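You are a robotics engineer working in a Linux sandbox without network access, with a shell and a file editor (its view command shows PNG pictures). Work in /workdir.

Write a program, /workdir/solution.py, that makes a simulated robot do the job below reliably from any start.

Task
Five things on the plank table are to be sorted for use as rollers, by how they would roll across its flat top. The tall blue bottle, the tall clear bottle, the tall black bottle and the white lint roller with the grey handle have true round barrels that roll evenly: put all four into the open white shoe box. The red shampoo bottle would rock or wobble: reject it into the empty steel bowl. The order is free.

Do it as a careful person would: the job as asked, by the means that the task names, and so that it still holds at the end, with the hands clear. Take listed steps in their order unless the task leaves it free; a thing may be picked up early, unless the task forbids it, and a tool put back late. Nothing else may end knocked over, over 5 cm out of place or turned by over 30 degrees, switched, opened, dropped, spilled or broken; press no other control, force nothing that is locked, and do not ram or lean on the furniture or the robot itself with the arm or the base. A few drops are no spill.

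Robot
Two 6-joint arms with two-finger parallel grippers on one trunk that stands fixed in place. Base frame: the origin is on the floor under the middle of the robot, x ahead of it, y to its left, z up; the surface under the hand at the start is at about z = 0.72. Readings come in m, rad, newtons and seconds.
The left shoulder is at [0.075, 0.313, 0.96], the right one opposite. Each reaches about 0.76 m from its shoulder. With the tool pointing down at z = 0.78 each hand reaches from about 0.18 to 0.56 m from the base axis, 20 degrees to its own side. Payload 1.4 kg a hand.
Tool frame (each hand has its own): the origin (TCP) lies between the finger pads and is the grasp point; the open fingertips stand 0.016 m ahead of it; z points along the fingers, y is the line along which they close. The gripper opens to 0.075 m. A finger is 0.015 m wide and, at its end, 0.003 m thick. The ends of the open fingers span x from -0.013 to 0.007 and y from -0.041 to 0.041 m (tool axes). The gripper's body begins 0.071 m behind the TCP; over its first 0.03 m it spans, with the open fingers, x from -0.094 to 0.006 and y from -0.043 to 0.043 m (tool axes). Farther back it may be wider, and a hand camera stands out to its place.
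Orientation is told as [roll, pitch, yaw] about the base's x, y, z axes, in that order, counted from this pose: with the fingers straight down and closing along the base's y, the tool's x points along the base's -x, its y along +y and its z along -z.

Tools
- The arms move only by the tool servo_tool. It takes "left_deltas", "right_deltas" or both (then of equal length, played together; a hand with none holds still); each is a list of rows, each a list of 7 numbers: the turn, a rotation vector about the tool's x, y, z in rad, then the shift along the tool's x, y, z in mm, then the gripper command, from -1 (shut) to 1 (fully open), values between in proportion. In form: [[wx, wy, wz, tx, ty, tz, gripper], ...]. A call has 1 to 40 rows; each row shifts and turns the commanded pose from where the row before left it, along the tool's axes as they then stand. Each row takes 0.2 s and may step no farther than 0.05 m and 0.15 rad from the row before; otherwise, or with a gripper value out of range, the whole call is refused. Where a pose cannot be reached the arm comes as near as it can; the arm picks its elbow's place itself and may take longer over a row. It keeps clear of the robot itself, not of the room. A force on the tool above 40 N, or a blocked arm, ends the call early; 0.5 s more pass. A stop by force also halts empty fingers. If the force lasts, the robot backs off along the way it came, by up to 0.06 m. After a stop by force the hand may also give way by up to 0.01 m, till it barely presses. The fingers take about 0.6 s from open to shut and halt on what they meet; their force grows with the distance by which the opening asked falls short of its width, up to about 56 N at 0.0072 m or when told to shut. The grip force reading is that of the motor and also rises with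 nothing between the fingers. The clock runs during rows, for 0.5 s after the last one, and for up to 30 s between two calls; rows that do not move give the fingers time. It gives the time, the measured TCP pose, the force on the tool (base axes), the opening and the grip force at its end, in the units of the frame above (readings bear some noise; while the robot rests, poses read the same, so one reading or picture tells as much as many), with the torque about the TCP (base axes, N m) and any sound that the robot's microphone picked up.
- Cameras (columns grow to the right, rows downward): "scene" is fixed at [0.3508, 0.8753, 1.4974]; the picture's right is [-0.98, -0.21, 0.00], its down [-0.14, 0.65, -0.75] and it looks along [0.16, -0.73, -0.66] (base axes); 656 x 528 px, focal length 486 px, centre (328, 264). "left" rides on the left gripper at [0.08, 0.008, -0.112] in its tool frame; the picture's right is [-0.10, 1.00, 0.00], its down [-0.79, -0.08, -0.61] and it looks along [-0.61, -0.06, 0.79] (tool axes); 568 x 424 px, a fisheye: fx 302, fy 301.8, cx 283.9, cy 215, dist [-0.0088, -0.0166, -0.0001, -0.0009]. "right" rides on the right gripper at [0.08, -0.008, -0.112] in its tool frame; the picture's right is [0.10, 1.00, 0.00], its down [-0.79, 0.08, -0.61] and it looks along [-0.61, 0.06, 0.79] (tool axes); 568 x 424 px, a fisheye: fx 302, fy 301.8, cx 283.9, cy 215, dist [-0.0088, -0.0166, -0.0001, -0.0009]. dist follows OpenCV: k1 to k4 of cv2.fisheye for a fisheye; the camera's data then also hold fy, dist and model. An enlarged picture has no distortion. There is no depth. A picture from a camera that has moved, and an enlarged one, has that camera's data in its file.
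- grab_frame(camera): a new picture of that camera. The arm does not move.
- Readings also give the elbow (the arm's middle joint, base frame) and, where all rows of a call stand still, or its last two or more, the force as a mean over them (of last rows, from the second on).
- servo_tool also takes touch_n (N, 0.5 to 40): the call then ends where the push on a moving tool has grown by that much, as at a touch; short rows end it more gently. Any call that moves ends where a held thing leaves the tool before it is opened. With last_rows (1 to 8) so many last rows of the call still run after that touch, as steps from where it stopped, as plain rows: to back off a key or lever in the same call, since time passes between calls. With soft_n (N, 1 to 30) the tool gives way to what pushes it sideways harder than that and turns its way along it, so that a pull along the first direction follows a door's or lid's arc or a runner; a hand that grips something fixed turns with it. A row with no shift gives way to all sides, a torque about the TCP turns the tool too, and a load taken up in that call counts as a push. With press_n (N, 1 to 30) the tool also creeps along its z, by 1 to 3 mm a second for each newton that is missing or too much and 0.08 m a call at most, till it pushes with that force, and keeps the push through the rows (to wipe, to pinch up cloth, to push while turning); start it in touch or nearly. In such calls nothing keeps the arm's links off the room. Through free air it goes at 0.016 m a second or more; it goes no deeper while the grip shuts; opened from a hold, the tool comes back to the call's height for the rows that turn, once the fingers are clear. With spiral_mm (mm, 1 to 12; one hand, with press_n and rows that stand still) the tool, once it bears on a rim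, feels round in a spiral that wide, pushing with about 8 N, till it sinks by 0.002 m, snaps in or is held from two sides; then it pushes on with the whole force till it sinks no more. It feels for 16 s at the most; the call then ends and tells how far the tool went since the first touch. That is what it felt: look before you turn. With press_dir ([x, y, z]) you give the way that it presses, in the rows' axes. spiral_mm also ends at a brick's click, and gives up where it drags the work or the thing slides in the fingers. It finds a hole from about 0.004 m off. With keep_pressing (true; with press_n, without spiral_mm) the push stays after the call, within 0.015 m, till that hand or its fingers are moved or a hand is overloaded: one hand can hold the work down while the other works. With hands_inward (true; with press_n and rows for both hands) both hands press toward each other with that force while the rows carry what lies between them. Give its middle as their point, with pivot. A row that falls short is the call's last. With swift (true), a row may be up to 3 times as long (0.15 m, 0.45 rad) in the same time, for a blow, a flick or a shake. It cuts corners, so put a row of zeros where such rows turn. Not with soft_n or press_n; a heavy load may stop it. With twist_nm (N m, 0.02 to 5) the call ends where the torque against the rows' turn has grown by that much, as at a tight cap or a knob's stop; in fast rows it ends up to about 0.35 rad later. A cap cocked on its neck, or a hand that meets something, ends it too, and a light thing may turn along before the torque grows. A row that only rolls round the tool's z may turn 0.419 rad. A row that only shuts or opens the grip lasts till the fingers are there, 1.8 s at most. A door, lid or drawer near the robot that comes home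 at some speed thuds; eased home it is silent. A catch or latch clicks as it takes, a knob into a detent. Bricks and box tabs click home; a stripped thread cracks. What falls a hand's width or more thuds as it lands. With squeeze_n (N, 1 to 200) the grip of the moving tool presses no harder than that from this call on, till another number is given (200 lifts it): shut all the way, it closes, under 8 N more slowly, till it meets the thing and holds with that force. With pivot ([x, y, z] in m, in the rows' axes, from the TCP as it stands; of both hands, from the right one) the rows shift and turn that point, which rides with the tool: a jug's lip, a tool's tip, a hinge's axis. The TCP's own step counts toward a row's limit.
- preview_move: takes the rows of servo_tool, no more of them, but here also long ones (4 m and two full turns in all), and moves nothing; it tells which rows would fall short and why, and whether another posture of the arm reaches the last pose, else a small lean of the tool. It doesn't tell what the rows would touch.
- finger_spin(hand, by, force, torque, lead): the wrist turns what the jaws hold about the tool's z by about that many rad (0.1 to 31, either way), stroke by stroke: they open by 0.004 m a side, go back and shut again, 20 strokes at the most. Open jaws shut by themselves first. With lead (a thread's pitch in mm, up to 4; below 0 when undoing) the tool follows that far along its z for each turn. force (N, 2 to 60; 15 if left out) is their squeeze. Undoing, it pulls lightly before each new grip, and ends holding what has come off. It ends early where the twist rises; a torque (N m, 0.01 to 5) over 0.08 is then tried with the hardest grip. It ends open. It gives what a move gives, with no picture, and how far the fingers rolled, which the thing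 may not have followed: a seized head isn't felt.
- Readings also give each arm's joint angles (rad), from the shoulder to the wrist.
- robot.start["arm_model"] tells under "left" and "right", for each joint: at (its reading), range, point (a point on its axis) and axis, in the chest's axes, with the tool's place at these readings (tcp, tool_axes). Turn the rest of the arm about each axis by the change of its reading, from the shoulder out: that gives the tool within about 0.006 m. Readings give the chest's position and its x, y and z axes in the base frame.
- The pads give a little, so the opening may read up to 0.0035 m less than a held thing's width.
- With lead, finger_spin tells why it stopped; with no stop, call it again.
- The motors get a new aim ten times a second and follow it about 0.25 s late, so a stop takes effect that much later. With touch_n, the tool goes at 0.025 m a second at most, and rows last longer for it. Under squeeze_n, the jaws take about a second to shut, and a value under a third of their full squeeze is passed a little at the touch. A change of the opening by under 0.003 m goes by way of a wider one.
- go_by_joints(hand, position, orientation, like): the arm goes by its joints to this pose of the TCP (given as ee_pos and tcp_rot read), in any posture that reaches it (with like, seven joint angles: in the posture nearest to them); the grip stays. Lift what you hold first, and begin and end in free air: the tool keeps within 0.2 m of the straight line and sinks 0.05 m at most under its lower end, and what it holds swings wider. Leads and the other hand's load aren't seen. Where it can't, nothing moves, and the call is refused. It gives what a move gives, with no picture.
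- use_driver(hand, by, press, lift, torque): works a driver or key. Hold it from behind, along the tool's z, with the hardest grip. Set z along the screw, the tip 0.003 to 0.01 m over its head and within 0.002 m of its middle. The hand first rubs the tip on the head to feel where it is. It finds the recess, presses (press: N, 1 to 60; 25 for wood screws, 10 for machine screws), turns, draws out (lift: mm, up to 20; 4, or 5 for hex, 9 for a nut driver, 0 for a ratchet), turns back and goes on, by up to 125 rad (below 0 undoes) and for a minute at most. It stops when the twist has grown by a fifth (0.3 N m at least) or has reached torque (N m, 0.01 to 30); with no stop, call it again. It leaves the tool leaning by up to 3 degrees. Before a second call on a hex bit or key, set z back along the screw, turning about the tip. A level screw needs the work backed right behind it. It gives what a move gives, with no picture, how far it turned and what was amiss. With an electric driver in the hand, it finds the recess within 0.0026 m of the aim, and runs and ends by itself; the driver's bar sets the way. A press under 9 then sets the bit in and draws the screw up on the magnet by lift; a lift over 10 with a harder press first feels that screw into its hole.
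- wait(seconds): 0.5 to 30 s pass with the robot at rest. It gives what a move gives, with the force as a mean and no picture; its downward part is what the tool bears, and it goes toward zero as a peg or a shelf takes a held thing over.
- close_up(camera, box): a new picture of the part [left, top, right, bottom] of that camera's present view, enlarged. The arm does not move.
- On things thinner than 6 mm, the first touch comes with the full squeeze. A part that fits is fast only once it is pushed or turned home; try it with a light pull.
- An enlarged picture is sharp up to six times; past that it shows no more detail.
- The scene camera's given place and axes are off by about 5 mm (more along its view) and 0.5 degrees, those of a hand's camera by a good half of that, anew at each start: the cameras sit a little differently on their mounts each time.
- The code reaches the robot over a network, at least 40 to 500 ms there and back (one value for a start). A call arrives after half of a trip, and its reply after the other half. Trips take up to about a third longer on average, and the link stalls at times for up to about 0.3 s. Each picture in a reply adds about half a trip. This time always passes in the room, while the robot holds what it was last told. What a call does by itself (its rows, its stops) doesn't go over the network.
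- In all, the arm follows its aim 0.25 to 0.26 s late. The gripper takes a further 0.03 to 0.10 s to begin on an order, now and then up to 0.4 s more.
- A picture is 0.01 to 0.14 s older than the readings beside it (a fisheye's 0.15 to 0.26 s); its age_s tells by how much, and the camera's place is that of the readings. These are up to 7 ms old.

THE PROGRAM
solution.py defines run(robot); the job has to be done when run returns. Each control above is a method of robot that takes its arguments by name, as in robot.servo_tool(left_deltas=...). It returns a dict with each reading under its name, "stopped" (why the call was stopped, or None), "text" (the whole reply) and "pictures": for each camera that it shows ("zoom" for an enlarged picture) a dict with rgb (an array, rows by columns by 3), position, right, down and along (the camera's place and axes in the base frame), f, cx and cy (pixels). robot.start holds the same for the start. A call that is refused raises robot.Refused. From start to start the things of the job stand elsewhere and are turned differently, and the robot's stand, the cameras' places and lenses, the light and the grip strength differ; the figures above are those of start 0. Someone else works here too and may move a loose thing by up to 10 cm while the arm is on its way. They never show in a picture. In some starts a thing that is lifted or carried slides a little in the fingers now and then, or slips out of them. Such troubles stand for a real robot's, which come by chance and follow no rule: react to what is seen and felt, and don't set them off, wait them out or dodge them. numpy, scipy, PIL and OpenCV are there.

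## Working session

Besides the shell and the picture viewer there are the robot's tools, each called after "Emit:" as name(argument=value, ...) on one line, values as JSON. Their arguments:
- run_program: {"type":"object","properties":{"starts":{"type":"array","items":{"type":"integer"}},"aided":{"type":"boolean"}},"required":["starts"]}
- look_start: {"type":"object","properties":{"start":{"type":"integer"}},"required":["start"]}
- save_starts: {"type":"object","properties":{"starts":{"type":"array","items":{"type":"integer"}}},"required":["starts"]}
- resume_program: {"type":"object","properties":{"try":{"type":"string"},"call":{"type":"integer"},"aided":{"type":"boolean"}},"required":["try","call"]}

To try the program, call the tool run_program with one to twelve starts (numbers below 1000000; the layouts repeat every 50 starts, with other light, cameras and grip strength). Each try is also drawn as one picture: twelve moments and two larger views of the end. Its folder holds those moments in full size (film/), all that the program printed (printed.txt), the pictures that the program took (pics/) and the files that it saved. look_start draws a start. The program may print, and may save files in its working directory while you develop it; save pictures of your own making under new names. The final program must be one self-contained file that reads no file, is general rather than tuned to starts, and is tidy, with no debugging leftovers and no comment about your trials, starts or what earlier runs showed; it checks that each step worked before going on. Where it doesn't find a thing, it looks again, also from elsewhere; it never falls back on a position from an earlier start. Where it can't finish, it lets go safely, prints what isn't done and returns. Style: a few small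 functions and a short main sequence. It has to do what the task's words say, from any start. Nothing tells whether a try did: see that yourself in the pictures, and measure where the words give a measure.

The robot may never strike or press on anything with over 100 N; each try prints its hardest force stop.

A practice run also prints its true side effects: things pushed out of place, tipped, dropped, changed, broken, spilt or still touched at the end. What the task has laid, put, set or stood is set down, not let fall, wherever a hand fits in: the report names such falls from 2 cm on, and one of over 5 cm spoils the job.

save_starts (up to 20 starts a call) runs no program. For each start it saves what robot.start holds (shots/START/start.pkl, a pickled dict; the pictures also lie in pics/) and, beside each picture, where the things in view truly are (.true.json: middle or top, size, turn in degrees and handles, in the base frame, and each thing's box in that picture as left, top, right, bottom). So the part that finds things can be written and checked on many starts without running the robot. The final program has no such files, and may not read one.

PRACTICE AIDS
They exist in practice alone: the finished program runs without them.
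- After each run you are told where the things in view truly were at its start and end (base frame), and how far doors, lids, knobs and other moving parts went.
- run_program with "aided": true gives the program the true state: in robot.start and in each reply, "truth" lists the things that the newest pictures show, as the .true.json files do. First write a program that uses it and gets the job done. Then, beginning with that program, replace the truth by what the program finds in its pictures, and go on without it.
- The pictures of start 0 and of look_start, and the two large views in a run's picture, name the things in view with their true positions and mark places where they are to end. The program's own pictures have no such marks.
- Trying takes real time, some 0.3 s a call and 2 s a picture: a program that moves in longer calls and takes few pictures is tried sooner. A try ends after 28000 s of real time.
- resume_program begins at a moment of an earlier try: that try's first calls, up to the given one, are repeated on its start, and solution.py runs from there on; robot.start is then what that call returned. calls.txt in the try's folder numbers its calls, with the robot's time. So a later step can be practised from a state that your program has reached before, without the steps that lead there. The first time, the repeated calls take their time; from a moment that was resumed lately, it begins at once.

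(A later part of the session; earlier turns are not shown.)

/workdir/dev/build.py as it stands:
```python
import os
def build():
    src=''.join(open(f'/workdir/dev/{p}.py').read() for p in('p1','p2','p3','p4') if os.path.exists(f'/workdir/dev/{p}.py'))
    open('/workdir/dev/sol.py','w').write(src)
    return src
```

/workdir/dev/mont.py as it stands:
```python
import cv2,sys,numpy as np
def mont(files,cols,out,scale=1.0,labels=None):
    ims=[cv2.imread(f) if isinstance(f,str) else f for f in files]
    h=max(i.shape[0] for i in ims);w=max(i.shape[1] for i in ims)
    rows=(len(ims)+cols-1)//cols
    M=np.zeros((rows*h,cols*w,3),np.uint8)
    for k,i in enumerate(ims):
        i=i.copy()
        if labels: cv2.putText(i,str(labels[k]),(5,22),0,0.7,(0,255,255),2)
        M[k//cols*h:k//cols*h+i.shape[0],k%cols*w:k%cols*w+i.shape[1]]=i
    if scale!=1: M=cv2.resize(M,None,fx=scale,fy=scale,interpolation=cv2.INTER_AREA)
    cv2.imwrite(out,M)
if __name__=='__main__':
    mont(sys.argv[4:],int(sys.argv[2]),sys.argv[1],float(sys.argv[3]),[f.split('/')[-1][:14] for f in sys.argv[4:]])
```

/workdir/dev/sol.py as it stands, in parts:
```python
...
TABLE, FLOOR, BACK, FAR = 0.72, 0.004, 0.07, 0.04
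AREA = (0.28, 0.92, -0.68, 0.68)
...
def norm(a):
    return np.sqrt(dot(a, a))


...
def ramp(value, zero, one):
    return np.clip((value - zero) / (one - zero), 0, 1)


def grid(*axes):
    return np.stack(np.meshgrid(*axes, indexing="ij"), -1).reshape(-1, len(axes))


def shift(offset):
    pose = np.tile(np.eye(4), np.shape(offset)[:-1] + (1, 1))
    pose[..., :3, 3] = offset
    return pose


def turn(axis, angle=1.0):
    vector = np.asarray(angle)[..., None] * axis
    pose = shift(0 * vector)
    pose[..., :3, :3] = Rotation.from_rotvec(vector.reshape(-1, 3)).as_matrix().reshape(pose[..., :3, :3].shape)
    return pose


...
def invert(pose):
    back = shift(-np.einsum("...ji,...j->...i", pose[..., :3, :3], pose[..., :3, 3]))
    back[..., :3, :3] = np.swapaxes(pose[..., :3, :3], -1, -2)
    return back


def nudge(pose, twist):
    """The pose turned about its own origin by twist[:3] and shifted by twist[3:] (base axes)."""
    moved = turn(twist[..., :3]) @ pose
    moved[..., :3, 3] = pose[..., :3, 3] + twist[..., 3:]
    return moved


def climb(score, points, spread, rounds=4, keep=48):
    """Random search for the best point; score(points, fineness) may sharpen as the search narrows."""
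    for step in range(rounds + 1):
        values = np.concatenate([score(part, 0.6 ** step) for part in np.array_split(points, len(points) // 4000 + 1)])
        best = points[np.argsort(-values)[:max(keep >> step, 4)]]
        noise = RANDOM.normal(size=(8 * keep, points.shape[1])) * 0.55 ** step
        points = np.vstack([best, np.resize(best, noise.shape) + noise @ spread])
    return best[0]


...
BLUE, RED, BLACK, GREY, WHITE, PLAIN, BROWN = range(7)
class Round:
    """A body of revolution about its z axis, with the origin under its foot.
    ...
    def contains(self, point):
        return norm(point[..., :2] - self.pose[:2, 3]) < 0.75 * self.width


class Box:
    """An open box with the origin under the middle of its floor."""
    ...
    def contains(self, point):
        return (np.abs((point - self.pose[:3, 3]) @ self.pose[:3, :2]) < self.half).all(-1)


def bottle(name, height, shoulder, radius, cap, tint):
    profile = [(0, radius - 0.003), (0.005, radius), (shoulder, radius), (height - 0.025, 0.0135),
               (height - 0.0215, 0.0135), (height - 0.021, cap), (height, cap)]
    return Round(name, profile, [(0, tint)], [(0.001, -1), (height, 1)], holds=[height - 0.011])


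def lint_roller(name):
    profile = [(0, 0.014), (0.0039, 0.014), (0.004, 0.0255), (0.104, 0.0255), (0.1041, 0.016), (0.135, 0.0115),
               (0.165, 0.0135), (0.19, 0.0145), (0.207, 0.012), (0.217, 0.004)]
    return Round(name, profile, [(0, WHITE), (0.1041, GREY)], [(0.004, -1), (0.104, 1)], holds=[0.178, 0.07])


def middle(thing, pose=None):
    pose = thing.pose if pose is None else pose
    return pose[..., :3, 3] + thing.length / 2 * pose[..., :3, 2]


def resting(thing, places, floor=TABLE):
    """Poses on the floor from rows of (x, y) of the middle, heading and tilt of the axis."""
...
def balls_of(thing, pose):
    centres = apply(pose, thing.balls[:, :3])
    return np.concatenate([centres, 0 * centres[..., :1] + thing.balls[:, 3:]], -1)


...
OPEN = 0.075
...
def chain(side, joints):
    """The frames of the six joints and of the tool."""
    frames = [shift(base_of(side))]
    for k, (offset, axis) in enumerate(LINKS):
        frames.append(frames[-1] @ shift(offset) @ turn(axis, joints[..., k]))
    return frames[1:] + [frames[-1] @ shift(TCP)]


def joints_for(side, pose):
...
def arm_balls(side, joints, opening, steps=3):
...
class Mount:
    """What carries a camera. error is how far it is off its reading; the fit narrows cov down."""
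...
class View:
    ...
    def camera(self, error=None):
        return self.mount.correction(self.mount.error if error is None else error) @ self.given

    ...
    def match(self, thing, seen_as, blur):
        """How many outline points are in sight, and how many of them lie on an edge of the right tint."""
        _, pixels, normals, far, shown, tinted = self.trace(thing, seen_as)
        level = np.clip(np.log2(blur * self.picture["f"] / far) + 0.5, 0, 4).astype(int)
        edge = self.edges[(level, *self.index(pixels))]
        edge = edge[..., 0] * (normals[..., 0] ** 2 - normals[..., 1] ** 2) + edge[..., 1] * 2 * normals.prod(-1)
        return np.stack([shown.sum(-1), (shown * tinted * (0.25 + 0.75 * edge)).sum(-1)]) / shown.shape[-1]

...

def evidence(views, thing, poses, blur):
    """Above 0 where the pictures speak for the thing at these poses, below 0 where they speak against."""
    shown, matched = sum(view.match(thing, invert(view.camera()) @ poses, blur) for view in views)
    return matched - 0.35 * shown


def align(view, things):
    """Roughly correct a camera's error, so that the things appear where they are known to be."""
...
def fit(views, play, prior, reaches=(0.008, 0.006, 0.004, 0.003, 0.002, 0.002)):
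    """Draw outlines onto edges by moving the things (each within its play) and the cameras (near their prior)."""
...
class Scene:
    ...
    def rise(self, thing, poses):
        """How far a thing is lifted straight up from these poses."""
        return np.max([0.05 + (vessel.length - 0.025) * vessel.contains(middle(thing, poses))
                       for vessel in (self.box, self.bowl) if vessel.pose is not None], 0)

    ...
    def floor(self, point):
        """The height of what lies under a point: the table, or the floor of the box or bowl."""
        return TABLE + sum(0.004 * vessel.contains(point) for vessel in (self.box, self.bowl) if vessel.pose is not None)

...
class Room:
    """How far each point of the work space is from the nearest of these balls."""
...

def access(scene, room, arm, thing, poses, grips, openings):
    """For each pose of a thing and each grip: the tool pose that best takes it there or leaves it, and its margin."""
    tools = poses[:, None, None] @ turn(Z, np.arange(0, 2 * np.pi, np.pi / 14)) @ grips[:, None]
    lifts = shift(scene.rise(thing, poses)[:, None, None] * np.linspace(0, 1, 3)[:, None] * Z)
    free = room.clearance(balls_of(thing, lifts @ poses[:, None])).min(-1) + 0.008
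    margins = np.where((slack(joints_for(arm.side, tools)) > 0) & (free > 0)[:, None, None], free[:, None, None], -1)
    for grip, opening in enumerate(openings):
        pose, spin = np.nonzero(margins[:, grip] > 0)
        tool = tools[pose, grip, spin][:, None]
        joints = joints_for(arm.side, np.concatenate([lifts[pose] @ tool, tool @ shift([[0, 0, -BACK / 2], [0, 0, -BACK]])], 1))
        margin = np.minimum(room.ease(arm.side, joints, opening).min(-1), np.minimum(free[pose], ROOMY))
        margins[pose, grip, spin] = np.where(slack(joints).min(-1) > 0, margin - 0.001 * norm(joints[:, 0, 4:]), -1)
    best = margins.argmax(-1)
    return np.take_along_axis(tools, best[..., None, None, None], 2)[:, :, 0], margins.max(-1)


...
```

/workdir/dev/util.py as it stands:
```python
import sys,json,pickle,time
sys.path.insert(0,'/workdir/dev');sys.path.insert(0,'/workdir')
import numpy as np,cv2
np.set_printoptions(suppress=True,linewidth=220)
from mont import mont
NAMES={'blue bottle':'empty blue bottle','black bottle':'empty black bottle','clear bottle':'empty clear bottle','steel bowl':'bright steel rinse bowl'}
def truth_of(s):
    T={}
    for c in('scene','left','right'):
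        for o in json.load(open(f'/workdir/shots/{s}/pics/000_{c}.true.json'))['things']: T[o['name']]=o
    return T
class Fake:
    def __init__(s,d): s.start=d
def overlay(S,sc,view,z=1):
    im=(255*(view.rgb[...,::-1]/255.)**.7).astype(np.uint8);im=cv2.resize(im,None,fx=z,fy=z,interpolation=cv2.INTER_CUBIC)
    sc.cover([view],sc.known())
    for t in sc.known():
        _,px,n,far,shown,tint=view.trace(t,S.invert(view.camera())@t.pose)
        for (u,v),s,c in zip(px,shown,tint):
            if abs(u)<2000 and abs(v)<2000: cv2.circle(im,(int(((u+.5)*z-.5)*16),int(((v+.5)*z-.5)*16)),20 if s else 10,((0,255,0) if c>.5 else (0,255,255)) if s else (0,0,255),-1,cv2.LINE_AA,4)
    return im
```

```bash
cd /workdir/dev; cat > p2.py <<'EOF'


# ---------------------------------------------------------------- moving

class Setback(Exception):
    """A step that didn't work; the job goes on from a fresh look."""


def read_pose(reply, name):
    pose = shift(reply[name + "_ee_pos"])
    pose[:3, :3] = Rotation.from_euler("xyz", reply[name + "_tcp_rot"]).as_matrix() @ np.diag([-1, 1, -1])
    return pose


class Arm:
    """An arm and the mount of its camera. error: six joint offsets, then the hand's play in its own frame."""

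    PLAY = np.array([0.005] * 3 + [0.002] * 3)

    def __init__(self, robot, name, side):
        self.robot, self.name, self.side = robot, name, side
        self.error, self.cov = np.zeros(12), np.diag([0.02, 0.025, 0.035, 0.045, 0.03, 0.05, *self.PLAY]) ** 2
        self.note(robot.start)
        self.aim, self.opening, self.parked = self.reading, OPEN, False

    def note(self, reply):
        self.reading, self.width = read_pose(reply, self.name), reply[self.name + "_gripper_width"]

    def pose(self, error=None):
        """Where the hand truly is."""
        error = self.error if error is None else error
        joints = joints_for(self.side, self.reading) + error[..., :6]
        return chain(self.side, joints)[-1] @ nudge(np.eye(4), error[..., 6:])

    def as_read(self, pose):
        """What the readings show when the hand truly has this pose."""
        joints = joints_for(self.side, pose @ invert(nudge(np.eye(4), self.error[6:])))
        return chain(self.side, joints - self.error[:6])[-1]

    def correction(self, error):
        return self.pose(error) @ invert(self.reading)

    def loosen(self):
        self.error[6:] = self.cov[6:] = self.cov[:, 6:] = 0
        self.cov += np.diag([0.001] * 6 + list(self.PLAY)) ** 2

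    def joints(self):
        return joints_for(self.side, self.pose())

    def balls(self, steps):
        return arm_balls(self.side, self.joints(), self.width, steps)

    def send(self, aims, **options):
        """Lead the commanded pose through these aims, a row for each; returns why it was stopped, if it was."""
        aims, self.parked = np.concatenate([self.aim[None], aims, aims[-1:]]), False
        steps = invert(aims[:-1]) @ aims[1:]
        rows = np.column_stack([Rotation.from_matrix(steps[:, :3, :3]).as_rotvec(), 1000 * steps[:, :3, 3],
                                np.full(len(steps), 2 * self.opening / OPEN - 1)])
        for first in range(0, len(rows), 40):
            reply = self.robot.servo_tool(**{self.name + "_deltas": rows[first:first + 40].tolist()}, **options)
            self.note(reply)
            if reply["stopped"]:
                self.aim = aims[norm(twist_between(aims, self.reading) * ([0.1] * 3 + [1] * 3)).argmin()]
                return reply["stopped"]
        self.aim = aims[-1]

    def follow(self, way):
        """Go along way(s), s from 0 to 1, in short rows that start and end gently."""
        for count in range(1, 200):
            aims = way((1 - np.cos(np.linspace(0, np.pi, count + 1))) / 2)
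            steps = twist_between(aims[:-1], aims[1:])
            if norm(steps[:, :3]).max() < 0.12 and norm(steps[:, 3:]).max() < 0.03:
                break
        stopped = self.send(aims[1:])
        if stopped:
            raise Setback(stopped)

    def glide(self, aim):
        start, twist = self.aim, twist_between(self.aim, aim)
        self.follow(lambda s: nudge(start, s[:, None] * twist))

    def settle(self, pose):
        """Go straight to a pose, then make up for what the soft joints leave over."""
        wanted = self.as_read(pose)
        for _ in range(4):
            left = twist_between(self.reading, wanted)
            if norm(left[3:]) < 0.002 and norm(left[:3]) < 0.03:
                return
            self.glide(wanted if norm(left[3:]) > 0.03 else nudge(self.aim, 0.8 * left))
        if norm(wanted[:3, 3] - self.reading[:3, 3]) > 0.012:
            raise Setback(f"the {self.name} hand doesn't get where it should")

    def lower(self, depth, force):
        """Go straight down until something pushes back; tells whether it did."""
        return bool(self.send(shift(-np.linspace(0, depth, int(depth / 0.004) + 2)[1:, None] * Z) @ self.aim, touch_n=force))

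    def grip(self, opening):
        self.opening = opening
        self.send(self.aim[None])


# ---------------------------------------------------------------- keeping track

class Scene:
    def __init__(self, robot):
        self.robot = robot
        self.arms = [Arm(robot, "left", 1), Arm(robot, "right", -1)]
        self.mounts = self.arms + [Mount("scene", robot.start["pictures"]["scene"])]
        self.box = Box("shoe box", (0.311, 0.191, 0.116))
        self.bowl = Round("steel bowl", [(0, 0.058), (0.05, 0.088), (0.054, 0.097), (0.056, 0.097)], [(0, WHITE)],
                          [(0.0545, 1), (0.0545, -1)], hollow=True)
        self.shampoo = bottle("red shampoo bottle", 0.151, 0.101, 0.034, 0.015, RED)
        self.roller = lint_roller("lint roller")
        clear = bottle("clear bottle", 0.201, 0.132, 0.0297, 0.016, GREY)
        black = bottle("black bottle", 0.221, 0.145, 0.0297, 0.016, BLACK)
        blue = bottle("blue bottle", 0.241, 0.157, 0.0297, 0.016, BLUE)
        self.jobs = [self.shampoo, clear, black, blue, self.roller]
        self.things = [blue, self.shampoo, self.bowl, self.box, black, self.roller, clear]
        self.held = self.holder = self.in_hand = None
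        self.clutter, self.edge = np.zeros((0, 4)), AREA[1]

    def known(self, but=None):
        return [thing for thing in self.things if thing.pose is not None and thing is not but]

    def vessel(self, thing):
        return self.bowl if thing is self.shampoo else self.box

    def within(self, point, measure):
        """measure(vessel) for points in the box or bowl, 0 for points elsewhere."""
        return sum(measure(vessel) * vessel.contains(point) for vessel in self.known() if vessel.hollow) + 0 * point[..., 0]

    def room(self, arm, thing):
        others = [balls_of(other, other.pose) for other in self.known(but=thing)]
        return Room(np.vstack([self.clutter, *others, *(other.balls(2) for other in self.arms if other is not arm)]))

    def cover(self, views, things):
        arms = [arm.balls(6) for arm in self.arms]
        for thing in things:
            balls = np.vstack(arms + [balls_of(other, other.pose) for other in self.known(but=thing)])
            for view in views:
                view.cover(thing, balls)

    def guesses(self, thing):
        """Batches of places to try a thing at, the likeliest first, each with the spread to refine it by."""
        def spots(step, headings, tilts):
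            return grid(np.arange(*AREA[:2], step), np.arange(*AREA[2:], step), headings, tilts)

        if thing is self.box:
            yield spots(0.02, np.arange(0, np.pi, 0.13), [0]), [0.008, 0.008, 0.05, 0]
        elif thing is not self.roller:
            yield spots(0.009, [0], [0]), [0.004, 0.004, 0, 0]
        if not thing.hollow:
            yield spots(0.02, np.arange(0, 2 * np.pi, 0.26), [np.pi / 2]), [0.008, 0.008, 0.1, 0]
            leaning = spots(0.02, np.arange(0, 2 * np.pi, 0.35), [0.3, 0.55, 0.8, 1.05, 1.3])
            leaning = leaning[self.within(leaning[:, :3], lambda vessel: 1) > 0]
            if len(leaning):
                yield leaning, [0.008, 0.008, 0.12, 0.1]

    def search(self, views, thing):
        """The best pose for a thing anywhere on the table, and the evidence for it."""
        def poses(places):
            return resting(thing, places, TABLE + self.within(places[..., :3], lambda vessel: FLOOR * (not thing.hollow)))

        def score(places, fineness):
            tried = poses(places)
            taken = sum(ramp(norm(middle(thing, tried) - middle(other)), 0.05, 0.03)
                        for other in self.known(but=thing) if not (thing.hollow or other.hollow))
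            return evidence(views, thing, tried, 0.008 * fineness) - taken

        found = (-1.0, None)
        for places, spread in self.guesses(thing):
            place = climb(score, places, np.diag(spread))[None]
            found = max(found, (score(place, 0.3)[0], poses(place)[0]), key=lambda pair: pair[0])
            if found[0] > 0.2 * len(views):
                break
        return found

    def follow_held(self, views):
        """Find how the held thing has swung about the pads and slid along itself."""
        def poses(slips):
            return hand @ turn(Y, slips[..., 0]) @ self.in_hand @ shift(slips[..., 1:] * Z)

        def score(slips, fineness):
            return evidence(views, self.held, poses(slips), 0.006 * fineness) - 0.15 * norm(slips * [1, 20])

        hand = self.holder.pose()
        slips = grid(np.linspace(-1.5, 1.5, 61), np.linspace(-0.024, 0.024, 13))
        self.held.pose = poses(climb(score, slips, np.diag([0.02, 0.002]), keep=16))

    def play(self, thing):
        """How far a fit may turn and shift a thing: one that stands or lies stays on its floor."""
        if thing is self.held or 0.05 < abs(thing.pose[2, 2]) < 0.999:
            return np.array([0.05] * 3 + [0.005] * 3)
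        return np.array([1e-4, 1e-4, 0.05, 0.01, 0.01, 1e-4])

    def update(self, views, things):
        """Look for those of the things that these views don't show where they were."""
        for thing in things:
            self.cover(views, [thing])
            shown, matched = (1, 0.35) if thing.pose is None else tally(views, thing, thing.pose, 0.004)
            if thing is self.held:
                self.follow_held(views)
            elif matched < 0.45 * shown and shown > 0.3:
                value, pose = self.search(views, thing)
                if value > max(matched - 0.35 * shown, 0) + 0.15:
                    thing.pose = pose
                elif matched < 0.2 * shown:
                    thing.pose = None

    def refine(self, views, prior):
        self.cover(views, self.known())
        return fit(views, {thing: self.play(thing) for thing in self.known()}, prior)

    def take_in(self, views):
        for view in views:
            view.mount.loosen()
        prior = {view.mount: view.mount.error.copy() for view in views}
        if self.held:
            self.held.pose = self.holder.pose() @ self.in_hand
        if len(self.known()) < 3:
            self.update(views[:1], self.things[:4])
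        if self.known(but=self.held):
            self.cover(views, self.known())
            for view in views:
                view.mount.error = align(view, self.known(but=self.held))
            self.refine(views, prior)
        self.update(views, self.things)
        for mount, cov in self.refine(views, prior).items():
            mount.cov = cov
        if self.held:
            self.in_hand = invert(self.holder.pose()) @ self.held.pose
        self.views = views

    def look(self):
        self.take_in([View(self.robot.grab_frame(camera=mount.name)["pictures"][mount.name], mount) for mount in self.mounts])
EOF
python3 - <<'EOF'
s=open('p1.py').read()
s=s.replace('''def evidence(views, thing, poses, blur):
    """Above 0 where the pictures speak for the thing at these poses, below 0 where they speak against."""
    shown, matched = sum(view.match(thing, invert(view.camera()) @ poses, blur) for view in views)
''','''def tally(views, thing, poses, blur):
    return sum(view.match(thing, invert(view.camera()) @ poses, blur) for view in views)


def evidence(views, thing, poses, blur):
    """Above 0 where the pictures speak for the thing at these poses, below 0 where they speak against."""
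    shown, matched = tally(views, thing, poses, blur)
''')
s=s.replace('''def climb(''','''def twist_between(start, end):
    rotation = end[..., :3, :3] @ np.swapaxes(start[..., :3, :3], -1, -2)
    return np.concatenate([Rotation.from_matrix(rotation).as_rotvec(), end[..., :3, 3] - start[..., :3, 3]], -1)


def climb(''')
open('p1.py','w').write(s)
s=open('p3.py').read()
s=s.replace("""    lifts = shift(scene.rise(thing, poses)[:, None, None] * np.linspace(0, 1, 3)[:, None] * Z)
""","""    lifts = shift(rise(scene, thing, poses)[:, None, None] * np.linspace(0, 1, 3)[:, None] * Z)
""")
s=s.replace('''def access(''','''def rise(scene, thing, poses):
    """How far a thing goes straight up from these poses, or comes straight down to them."""
    return 0.05 + scene.within(middle(thing, poses), lambda vessel: vessel.length - 0.025)


def access(''')
open('p3.py','w').write(s)
EOF
cat > t7.py <<'EOF'
from util import *
from build import build;build()
import sol as S
ims=[]
for s in eval(sys.argv[1]):
    d=pickle.load(open(f'/workdir/shots/{s}/start.pkl','rb'));T=truth_of(s);t0=time.time()
    sc=S.Scene(Fake(d));V=[S.View(d['pictures'][m.name],m) for m in sc.mounts]
    if abs(d['left_ee_pos'][1])>.4: V=[V[1],V[0],V[2]]
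    sc.take_in(V)
    out=[]
    for t in sc.things:
        o=T.get(NAMES.get(t.name,t.name))
        if t.pose is None: out.append(t.name[:3]+'      ---      ');continue
        sh,m=sum(v.match(t,S.invert(v.camera())@t.pose,.003) for v in V)
        e=(S.middle(t)-o['centre'])*1000 if o else [0,0]
        out.append('%s %3d %3d %.1f/%2d'%(t.name[:3],e[0],e[1],sh,100*m/max(sh,1e-6)))
    print('%2d'%s,'%2ds'%(time.time()-t0),'|'.join(out),flush=True)
    if len(ims)<9 and len(sys.argv)>2: ims+=[overlay(S,sc,v) for v in V]
if ims: mont(ims,3,'/workdir/dev/m1.png',.9)
EOF
export OMP_NUM_THREADS=1; python3 t7.py "range(0,15)" > o1.txt 2>&1 & sleep 1; python3 t7.py "range(15,30)" > o2.txt 2>&1; wait; cat o1.txt o2.txt
```

```text
 0 12s blu   0  -1 1.2/97|red -11   3 2.0/75|ste  -1   3 2.0/89|sho -45  -2 0.9/52|bla  -7  24 1.6/54|lin   0   2 2.0/86|cle  -2  -3 2.0/73
 1 18s blu      ---      |red  -1  -4 2.7/51|ste  -1  -5 1.3/93|sho   0  -5 0.9/68|bla  52   5 2.6/50|lin   0   1 2.7/58|cle  40 -365 0.9/66
 2 20s blu  13  16 1.0/68|red  -1  16 2.2/43|ste   2  20 1.5/95|sho  -1  15 1.0/74|bla -48 -661 1.6/43|lin  72 -730 1.1/56|cle  -5  16 1.5/82
 3 14s blu  -9  -5 2.2/92|red   3  -4 2.4/45|ste  10  -9 2.3/80|sho -10  -6 1.2/78|bla -13  -3 1.1/67|lin -11  -1 2.6/64|cle -11  -3 1.9/80
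 4 12s blu   6  -2 2.4/88|red   2  -2 1.0/79|ste  -1  -1 1.6/96|sho   0  -4 1.1/75|bla   5  -1 2.0/55|lin  13  -1 1.8/69|cle   4  -3 1.6/86
 5 14s blu  11  15 2.1/84|red   4   8 2.7/51|ste  -3  10 1.4/61|sho  12  15 0.9/79|bla  13   9 2.8/45|lin  12  17 2.9/71|cle  35 -726 2.0/52
 6 14s blu   5  21 2.1/60|red  -7   4 2.4/66|ste  -1   9 1.6/98|sho  -6   6 1.2/73|bla -149 -469 2.0/50|lin  -4   7 2.1/74|cle  -5   5 3.0/59
 7  9s blu   3   0 1.5/94|red   3   0 2.4/82|ste   3   1 1.7/98|sho   3   0 1.2/76|bla   4   0 2.2/73|lin   3   4 2.0/80|cle   3   0 2.3/80
 8 13s blu      ---      |red   0  -2 1.9/80|ste   2  -1 2.4/87|sho   0  -3 0.9/82|bla   0  -3 2.5/67|lin  10   5 2.0/60|cle  -2  -2 1.3/81
 9  9s blu  -1  -9 1.7/82|red  -5  -5 2.9/79|ste -13  -6 2.3/90|sho  -5  -7 1.3/76|bla  -3  -7 1.8/68|lin  17  -1 2.0/56|cle  -2  -8 1.7/78
10 21s blu 141 166 1.4/ 9|red      ---      |ste   0 -11 1.4/94|sho  -3 -13 1.4/56|bla  36  10 2.0/49|lin  -1 -750 1.5/47|cle  16 -755 1.4/63
11 15s blu   7  -5 1.2/89|red   4  -3 3.0/82|ste   0  -3 2.1/85|sho  10  -8 0.9/81|bla   4  -3 2.1/75|lin   0   0 1.3/69|cle   6  -5 1.3/78
12 14s blu -12 -36 2.8/59|red -11 -25 2.2/57|ste  -9 -26 1.8/94|sho -15 -27 1.1/68|bla -176 -507 1.8/42|lin  26 -18 1.5/55|cle   2 -15 2.4/54
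13 11s blu  -4   8 2.3/90|red  -2  11 2.2/68|ste  -1  15 2.3/97|sho  -5   9 0.8/83|bla  -4   9 2.0/56|lin  -9  10 2.4/71|cle  -4   9 2.4/85
14 17s blu  -7   0 1.1/70|red  10   0 2.2/56|ste  -2   1 2.4/90|sho  -7   0 1.2/68|bla   1   7 1.7/68|lin  -9  -4 1.6/67|cle -51 -616 1.3/59
15 21s blu      ---      |red      ---      |ste -27  14 1.6/95|sho -31  21 1.1/64|bla -19  16 2.4/47|lin -23 -671 1.2/57|cle -17  12 1.8/62
16 12s blu -10   1 2.2/91|red -14   0 1.6/67|ste  -4   0 1.8/96|sho -11   0 1.4/82|bla -12  -1 2.6/63|lin  -3  -3 2.4/67|cle  -9   0 1.9/83
17  9s blu   0   4 2.1/93|red   3   5 2.1/87|ste   6   8 1.6/96|sho   2   7 0.9/84|bla   3   7 1.9/71|lin   0   0 2.2/61|cle   1   5 2.0/84
18 11s blu  -3  -3 1.5/89|red  -3  -3 2.5/66|ste  -3  -1 2.2/94|sho  -3  -2 0.7/72|bla  -3  -3 2.5/60|lin  -3  -7 2.1/84|cle  -4  -3 1.7/81
19  8s blu  -5   1 1.4/91|red  -5   0 1.7/73|ste  -4   2 1.9/90|sho  -2   1 0.9/75|bla  -5   0 2.5/70|lin  -4   0 2.6/68|cle  -5   1 1.9/83
20 12s blu  28 -17 1.0/84|red  25 -11 2.0/67|ste   4 -19 1.3/91|sho   6 -16 0.9/69|bla  26 -14 2.5/59|lin  27 -733 0.9/60|cle  26 -15 1.8/70
21 14s blu   9  24 1.7/89|red   7   9 1.9/82|ste   6   8 1.6/94|sho  11  13 1.0/74|bla   6  11 2.5/44|lin   5  25 1.8/71|cle  11  32 1.8/64
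22 18s blu      ---      |red   0   0 1.9/78|ste   0   0 1.5/98|sho   1   0 1.3/65|bla   0   0 2.2/48|lin  23  28 0.9/82|cle  91 -459 0.9/74
23 11s blu  11  13 1.4/66|red   0   4 2.7/79|ste  -1   5 1.9/96|sho  -1   4 1.0/79|bla   0   5 2.2/62|lin   9   0 1.2/73|cle  -1   5 1.0/82
24 11s blu -10  -4 2.2/91|red -12  -4 3.0/79|ste -11  -2 1.8/93|sho -13  -5 0.8/83|bla -10  -4 1.9/59|lin -16  -5 2.2/68|cle -13  -3 1.1/88
25 17s blu  -9  23 1.6/81|red   2  26 2.4/72|ste  11  34 1.2/93|sho   0  23 0.9/73|bla   0  25 2.0/65|lin  26 -749 1.0/69|cle  -4  24 1.3/80
26 11s blu   0  -8 1.2/92|red  -7  -8 2.8/82|ste -11  -8 2.6/84|sho  -3 -10 1.2/81|bla  -5  -8 1.1/66|lin   4 -15 1.4/80|cle  -3  -8 1.8/78
27 11s blu   0  -3 1.4/95|red  -1  -5 2.1/54|ste  -1  -4 2.0/97|sho  -1  -3 0.9/91|bla  -1  -4 2.0/67|lin   0  -7 2.6/82|cle  -1  -4 1.7/80
28 18s blu   3  -5 1.8/55|red   0  -3 3.0/51|ste -17   1 1.8/98|sho -23   4 0.7/84|bla   4  -4 2.3/53|lin  25   6 2.9/51|cle 169 -101 1.0/77
29 12s blu  -6   0 2.5/91|red  -7   0 2.0/72|ste  -7   0 2.1/98|sho  -6   0 1.2/75|bla  -8   0 1.6/66|lin  -2   0 1.9/81|cle  -7   0 1.9/79
```

```bash
cd /workdir/dev; sed -i 's/    if abs(d\[.left_ee_pos.\]\[1\])>.4: V=.*/    V=V[::-1]/' t7.py
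export OMP_NUM_THREADS=1; python3 t7.py "range(0,15)" > o1.txt 2>&1 & sleep 1; python3 t7.py "range(15,30)" > o2.txt 2>&1; wait; cat o1.txt o2.txt
```

```text
 0  6s blu  -3  -1 1.4/97|red  -4  -2 2.1/81|ste  -4  -2 2.0/94|sho  -3  -3 1.1/88|bla  -4  -3 1.7/78|lin  -2   1 2.0/86|cle  -4  -1 1.9/88
 1 11s blu   7  -6 1.4/84|red   7  -6 2.2/66|ste   6  -6 1.8/97|sho   6  -6 0.8/73|bla   7  -6 2.7/73|lin  14   0 2.7/74|cle   7  -7 1.8/73
 2 12s blu  10  15 1.0/65|red  32  19 2.0/54|ste  39  25 1.3/84|sho  26  12 0.9/70|bla  23  17 2.0/60|lin  47 -678 1.1/59|cle  21  15 1.5/83
 3  8s blu  -5   0 2.2/93|red  -7   0 2.5/66|ste  -9   2 2.4/96|sho  -5  -2 1.1/85|bla  -7  -1 1.0/77|lin  -7   1 2.6/67|cle  -7   0 1.8/86
 4 12s blu -26  -9 2.4/87|red -16  -5 1.1/76|ste -11  -2 1.9/84|sho -17  -6 1.0/74|bla -42 -15 2.0/60|lin -25  -8 1.8/63|cle -35 -13 1.7/82
 5  9s blu  -4   2 2.2/96|red  -3   2 2.4/70|ste  -4   5 1.4/97|sho  -2   2 0.9/91|bla  -4   2 2.1/70|lin  -1   5 2.8/82|cle  -4   2 2.0/85
 6  8s blu   3   0 2.2/91|red   7   1 2.3/74|ste  11   5 1.6/98|sho   3   3 1.0/89|bla   6   0 2.2/66|lin   5   0 2.2/80|cle   4   0 3.0/87
 7  5s blu  -4   3 1.5/94|red  -4   3 2.4/82|ste  -4   3 1.7/98|sho  -4   2 1.2/78|bla  -3   2 2.2/72|lin  -4   6 2.0/80|cle  -3   2 2.3/79
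 8 10s blu  -3   2 0.7/86|red   1   2 1.9/80|ste   6   3 2.4/87|sho   1   2 0.9/82|bla   0   1 2.5/67|lin   6   8 2.0/63|cle  -2   2 1.3/81
 9  5s blu   3   2 1.7/83|red   3   1 2.9/79|ste   2   1 2.2/97|sho   2   1 1.3/82|bla   3   2 1.8/67|lin   5   5 2.0/78|cle   3   1 1.8/78
10  8s blu   2  -1 1.4/95|red   5   0 0.9/79|ste   8   1 2.0/96|sho   2   0 1.1/86|bla   4  -1 2.5/70|lin   0   1 1.9/81|cle   3  -2 2.0/82
11 12s blu  20   0 1.1/75|red  27   2 3.0/81|ste  14   0 2.0/81|sho  32  -7 1.0/67|bla  27   0 2.1/78|lin  10  10 1.4/63|cle  30  -3 1.4/69
12  8s blu   5   1 2.7/88|red   7   1 2.2/67|ste   8   1 1.8/96|sho   5   2 1.1/79|bla   7   2 2.4/56|lin   3   1 1.5/85|cle   5   2 2.1/81
13  8s blu   0   4 2.3/90|red   3   7 2.2/67|ste   4  10 2.2/97|sho   0   5 0.8/81|bla   1   5 2.0/56|lin  -3   6 2.4/72|cle   1   5 2.4/86
14  6s blu  -8   2 1.0/88|red  -6   2 2.1/71|ste  -5   5 2.4/94|sho  -8   2 1.0/93|bla  -8   1 1.8/72|lin  -9  -2 1.7/89|cle  -7   2 1.8/83
15  8s blu -14   3 1.1/90|red -11   1 2.0/65|ste -11   2 2.1/94|sho -12   2 1.0/79|bla -11   1 2.2/55|lin -17   4 1.9/70|cle -13   2 1.5/80
16  6s blu  -1  15 2.2/73|red  23  11 1.6/69|ste  32  15 1.8/96|sho  20   7 1.4/71|bla  19  11 2.6/64|lin  20   3 2.4/64|cle  18   9 1.9/82
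17  9s blu   7   9 2.1/93|red  11  10 2.1/85|ste  14  13 1.6/96|sho  10  12 0.9/82|bla  11  11 1.9/70|lin   7   5 2.2/61|cle   9   9 1.9/84
18  5s blu  -2  -1 1.5/89|red  -2  -2 2.5/66|ste  -2   0 2.2/94|sho  -3   0 0.7/72|bla  -2  -1 2.5/60|lin  -2  -5 2.0/83|cle  -3  -2 1.7/80
19  9s blu -19 -17 1.3/90|red -25 -19 1.7/67|ste -19 -21 1.9/89|sho -19 -17 0.9/68|bla -28 -20 2.5/72|lin  23 -123 1.1/60|cle -23 -19 1.8/82
20  5s blu  -9   3 1.2/89|red  -7   3 2.0/66|ste -10   3 1.5/90|sho  -7   3 0.9/79|bla  -6   5 2.5/67|lin  -4  10 2.7/62|cle  -8   3 1.6/79
21 15s blu   2   1 2.3/55|red   2  -1 2.0/80|ste   1   0 1.6/96|sho   4   0 1.1/71|bla   2   0 2.5/43|lin  10 -1031 1.0/58|cle  36 -723 1.0/63
22  9s blu -38  45 1.3/82|red -11   9 1.9/86|ste  -9   8 1.8/97|sho -11  13 1.3/72|bla -12  10 2.3/62|lin -35  33 0.8/93|cle -158 383 1.2/70
23  9s blu  41 -28 1.1/62|red  14  -4 2.7/79|ste  13  -3 1.9/95|sho  12  -4 1.0/80|bla  14  -4 2.2/64|lin  23  -2 1.6/66|cle  14  -6 1.0/82
24  8s blu  23   0 2.1/80|red  28   4 3.0/81|ste  27   6 1.6/95|sho  15  -3 0.9/66|bla  25   5 2.0/61|lin  15   4 2.4/47|cle  24   0 1.1/87
25 17s blu -14  -2 1.5/81|red -21  -5 2.5/65|ste -21  -2 1.1/91|sho -23  -4 0.8/81|bla -18  -2 2.0/59|lin -26 -797 1.0/65|cle -18  -2 1.3/81
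26 15s blu   8  -4 1.2/90|red  -1  -2 2.8/82|ste  -8  -2 2.6/85|sho   1  -6 1.2/79|bla   0  -3 1.1/66|lin  18  -3 1.5/64|cle   4  -3 1.8/80
27  9s blu   0  -7 1.4/95|red   0  -9 2.1/55|ste   0  -9 2.0/97|sho   0  -7 0.9/91|bla   0  -8 2.0/66|lin   1 -11 2.6/81|cle   0  -8 1.7/80
28  7s blu   1  -1 1.7/89|red   1  -1 3.0/74|ste   0   0 1.7/97|sho   0  -1 0.9/83|bla   1  -1 2.3/71|lin   5   0 2.9/71|cle   2  -3 1.0/68
29  8s blu   0  -8 2.4/91|red  -1  -9 2.0/72|ste  -2 -10 2.1/98|sho  -1  -9 1.2/74|bla  -2  -9 1.5/67|lin   5 -12 1.9/79|cle  -1  -9 1.9/82
```

```bash
cd /workdir; df -h . | tail -1; du -sh runs/*; ls runs/005_start10/pics | head -8; cat runs/005_start10/pics/003*.json | head -c 700; python3 - <<'EOF'
import pickle
L=pickle.load(open('/workdir/runs/005_start10/log.pkl','rb'))
r=L[0][3];print({k:(v if k not in('pictures','truth') else None) for k,v in r.items()});print({k:v for k,v in r['pictures']['left'].items() if k!='rgb'})
EOF
```

```text
/dev/vda        252G  1.6G   80G   2% /
1.3M	runs/003_start13
24M	runs/004_start16
24M	runs/004_start22
36M	runs/005_start10
36M	runs/005_start13
000_left.json
000_left.png
000_right.json
000_right.png
000_scene.json
000_scene.png
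003_left.json
003_left.png
{"position": [0.1861, 0.2878, 1.171], "right": [0.3382, 0.9406, 0.0312], "down": [0.4557, -0.1926, 0.869], "along": [0.8234, -0.2797, -0.4938], "f": 302.0, "cx": 283.9, "cy": 215.0, "fy": 301.8, "dist": [-0.0088, -0.0166, -0.0001, -0.0009], "model": "fisheye", "age_s": 0.225}{'stopped': None, 'text': 'taken', 'taken': '', 'truth': None, 'pictures': None}
{'position': array([0.1861, 0.2878, 1.171 ]), 'right': array([0.3382, 0.9406, 0.0312]), 'down': array([ 0.4557, -0.1926,  0.869 ]), 'along': array([ 0.8234, -0.2797, -0.4938]), 'f': 302.0, 'cx': 283.9, 'cy': 215.0, 'fy': 301.8, 'dist': array([-0.0088, -0.0166, -0.0001, -0.0009]), 'model': 'fisheye', 'age_s': 0.225}
```

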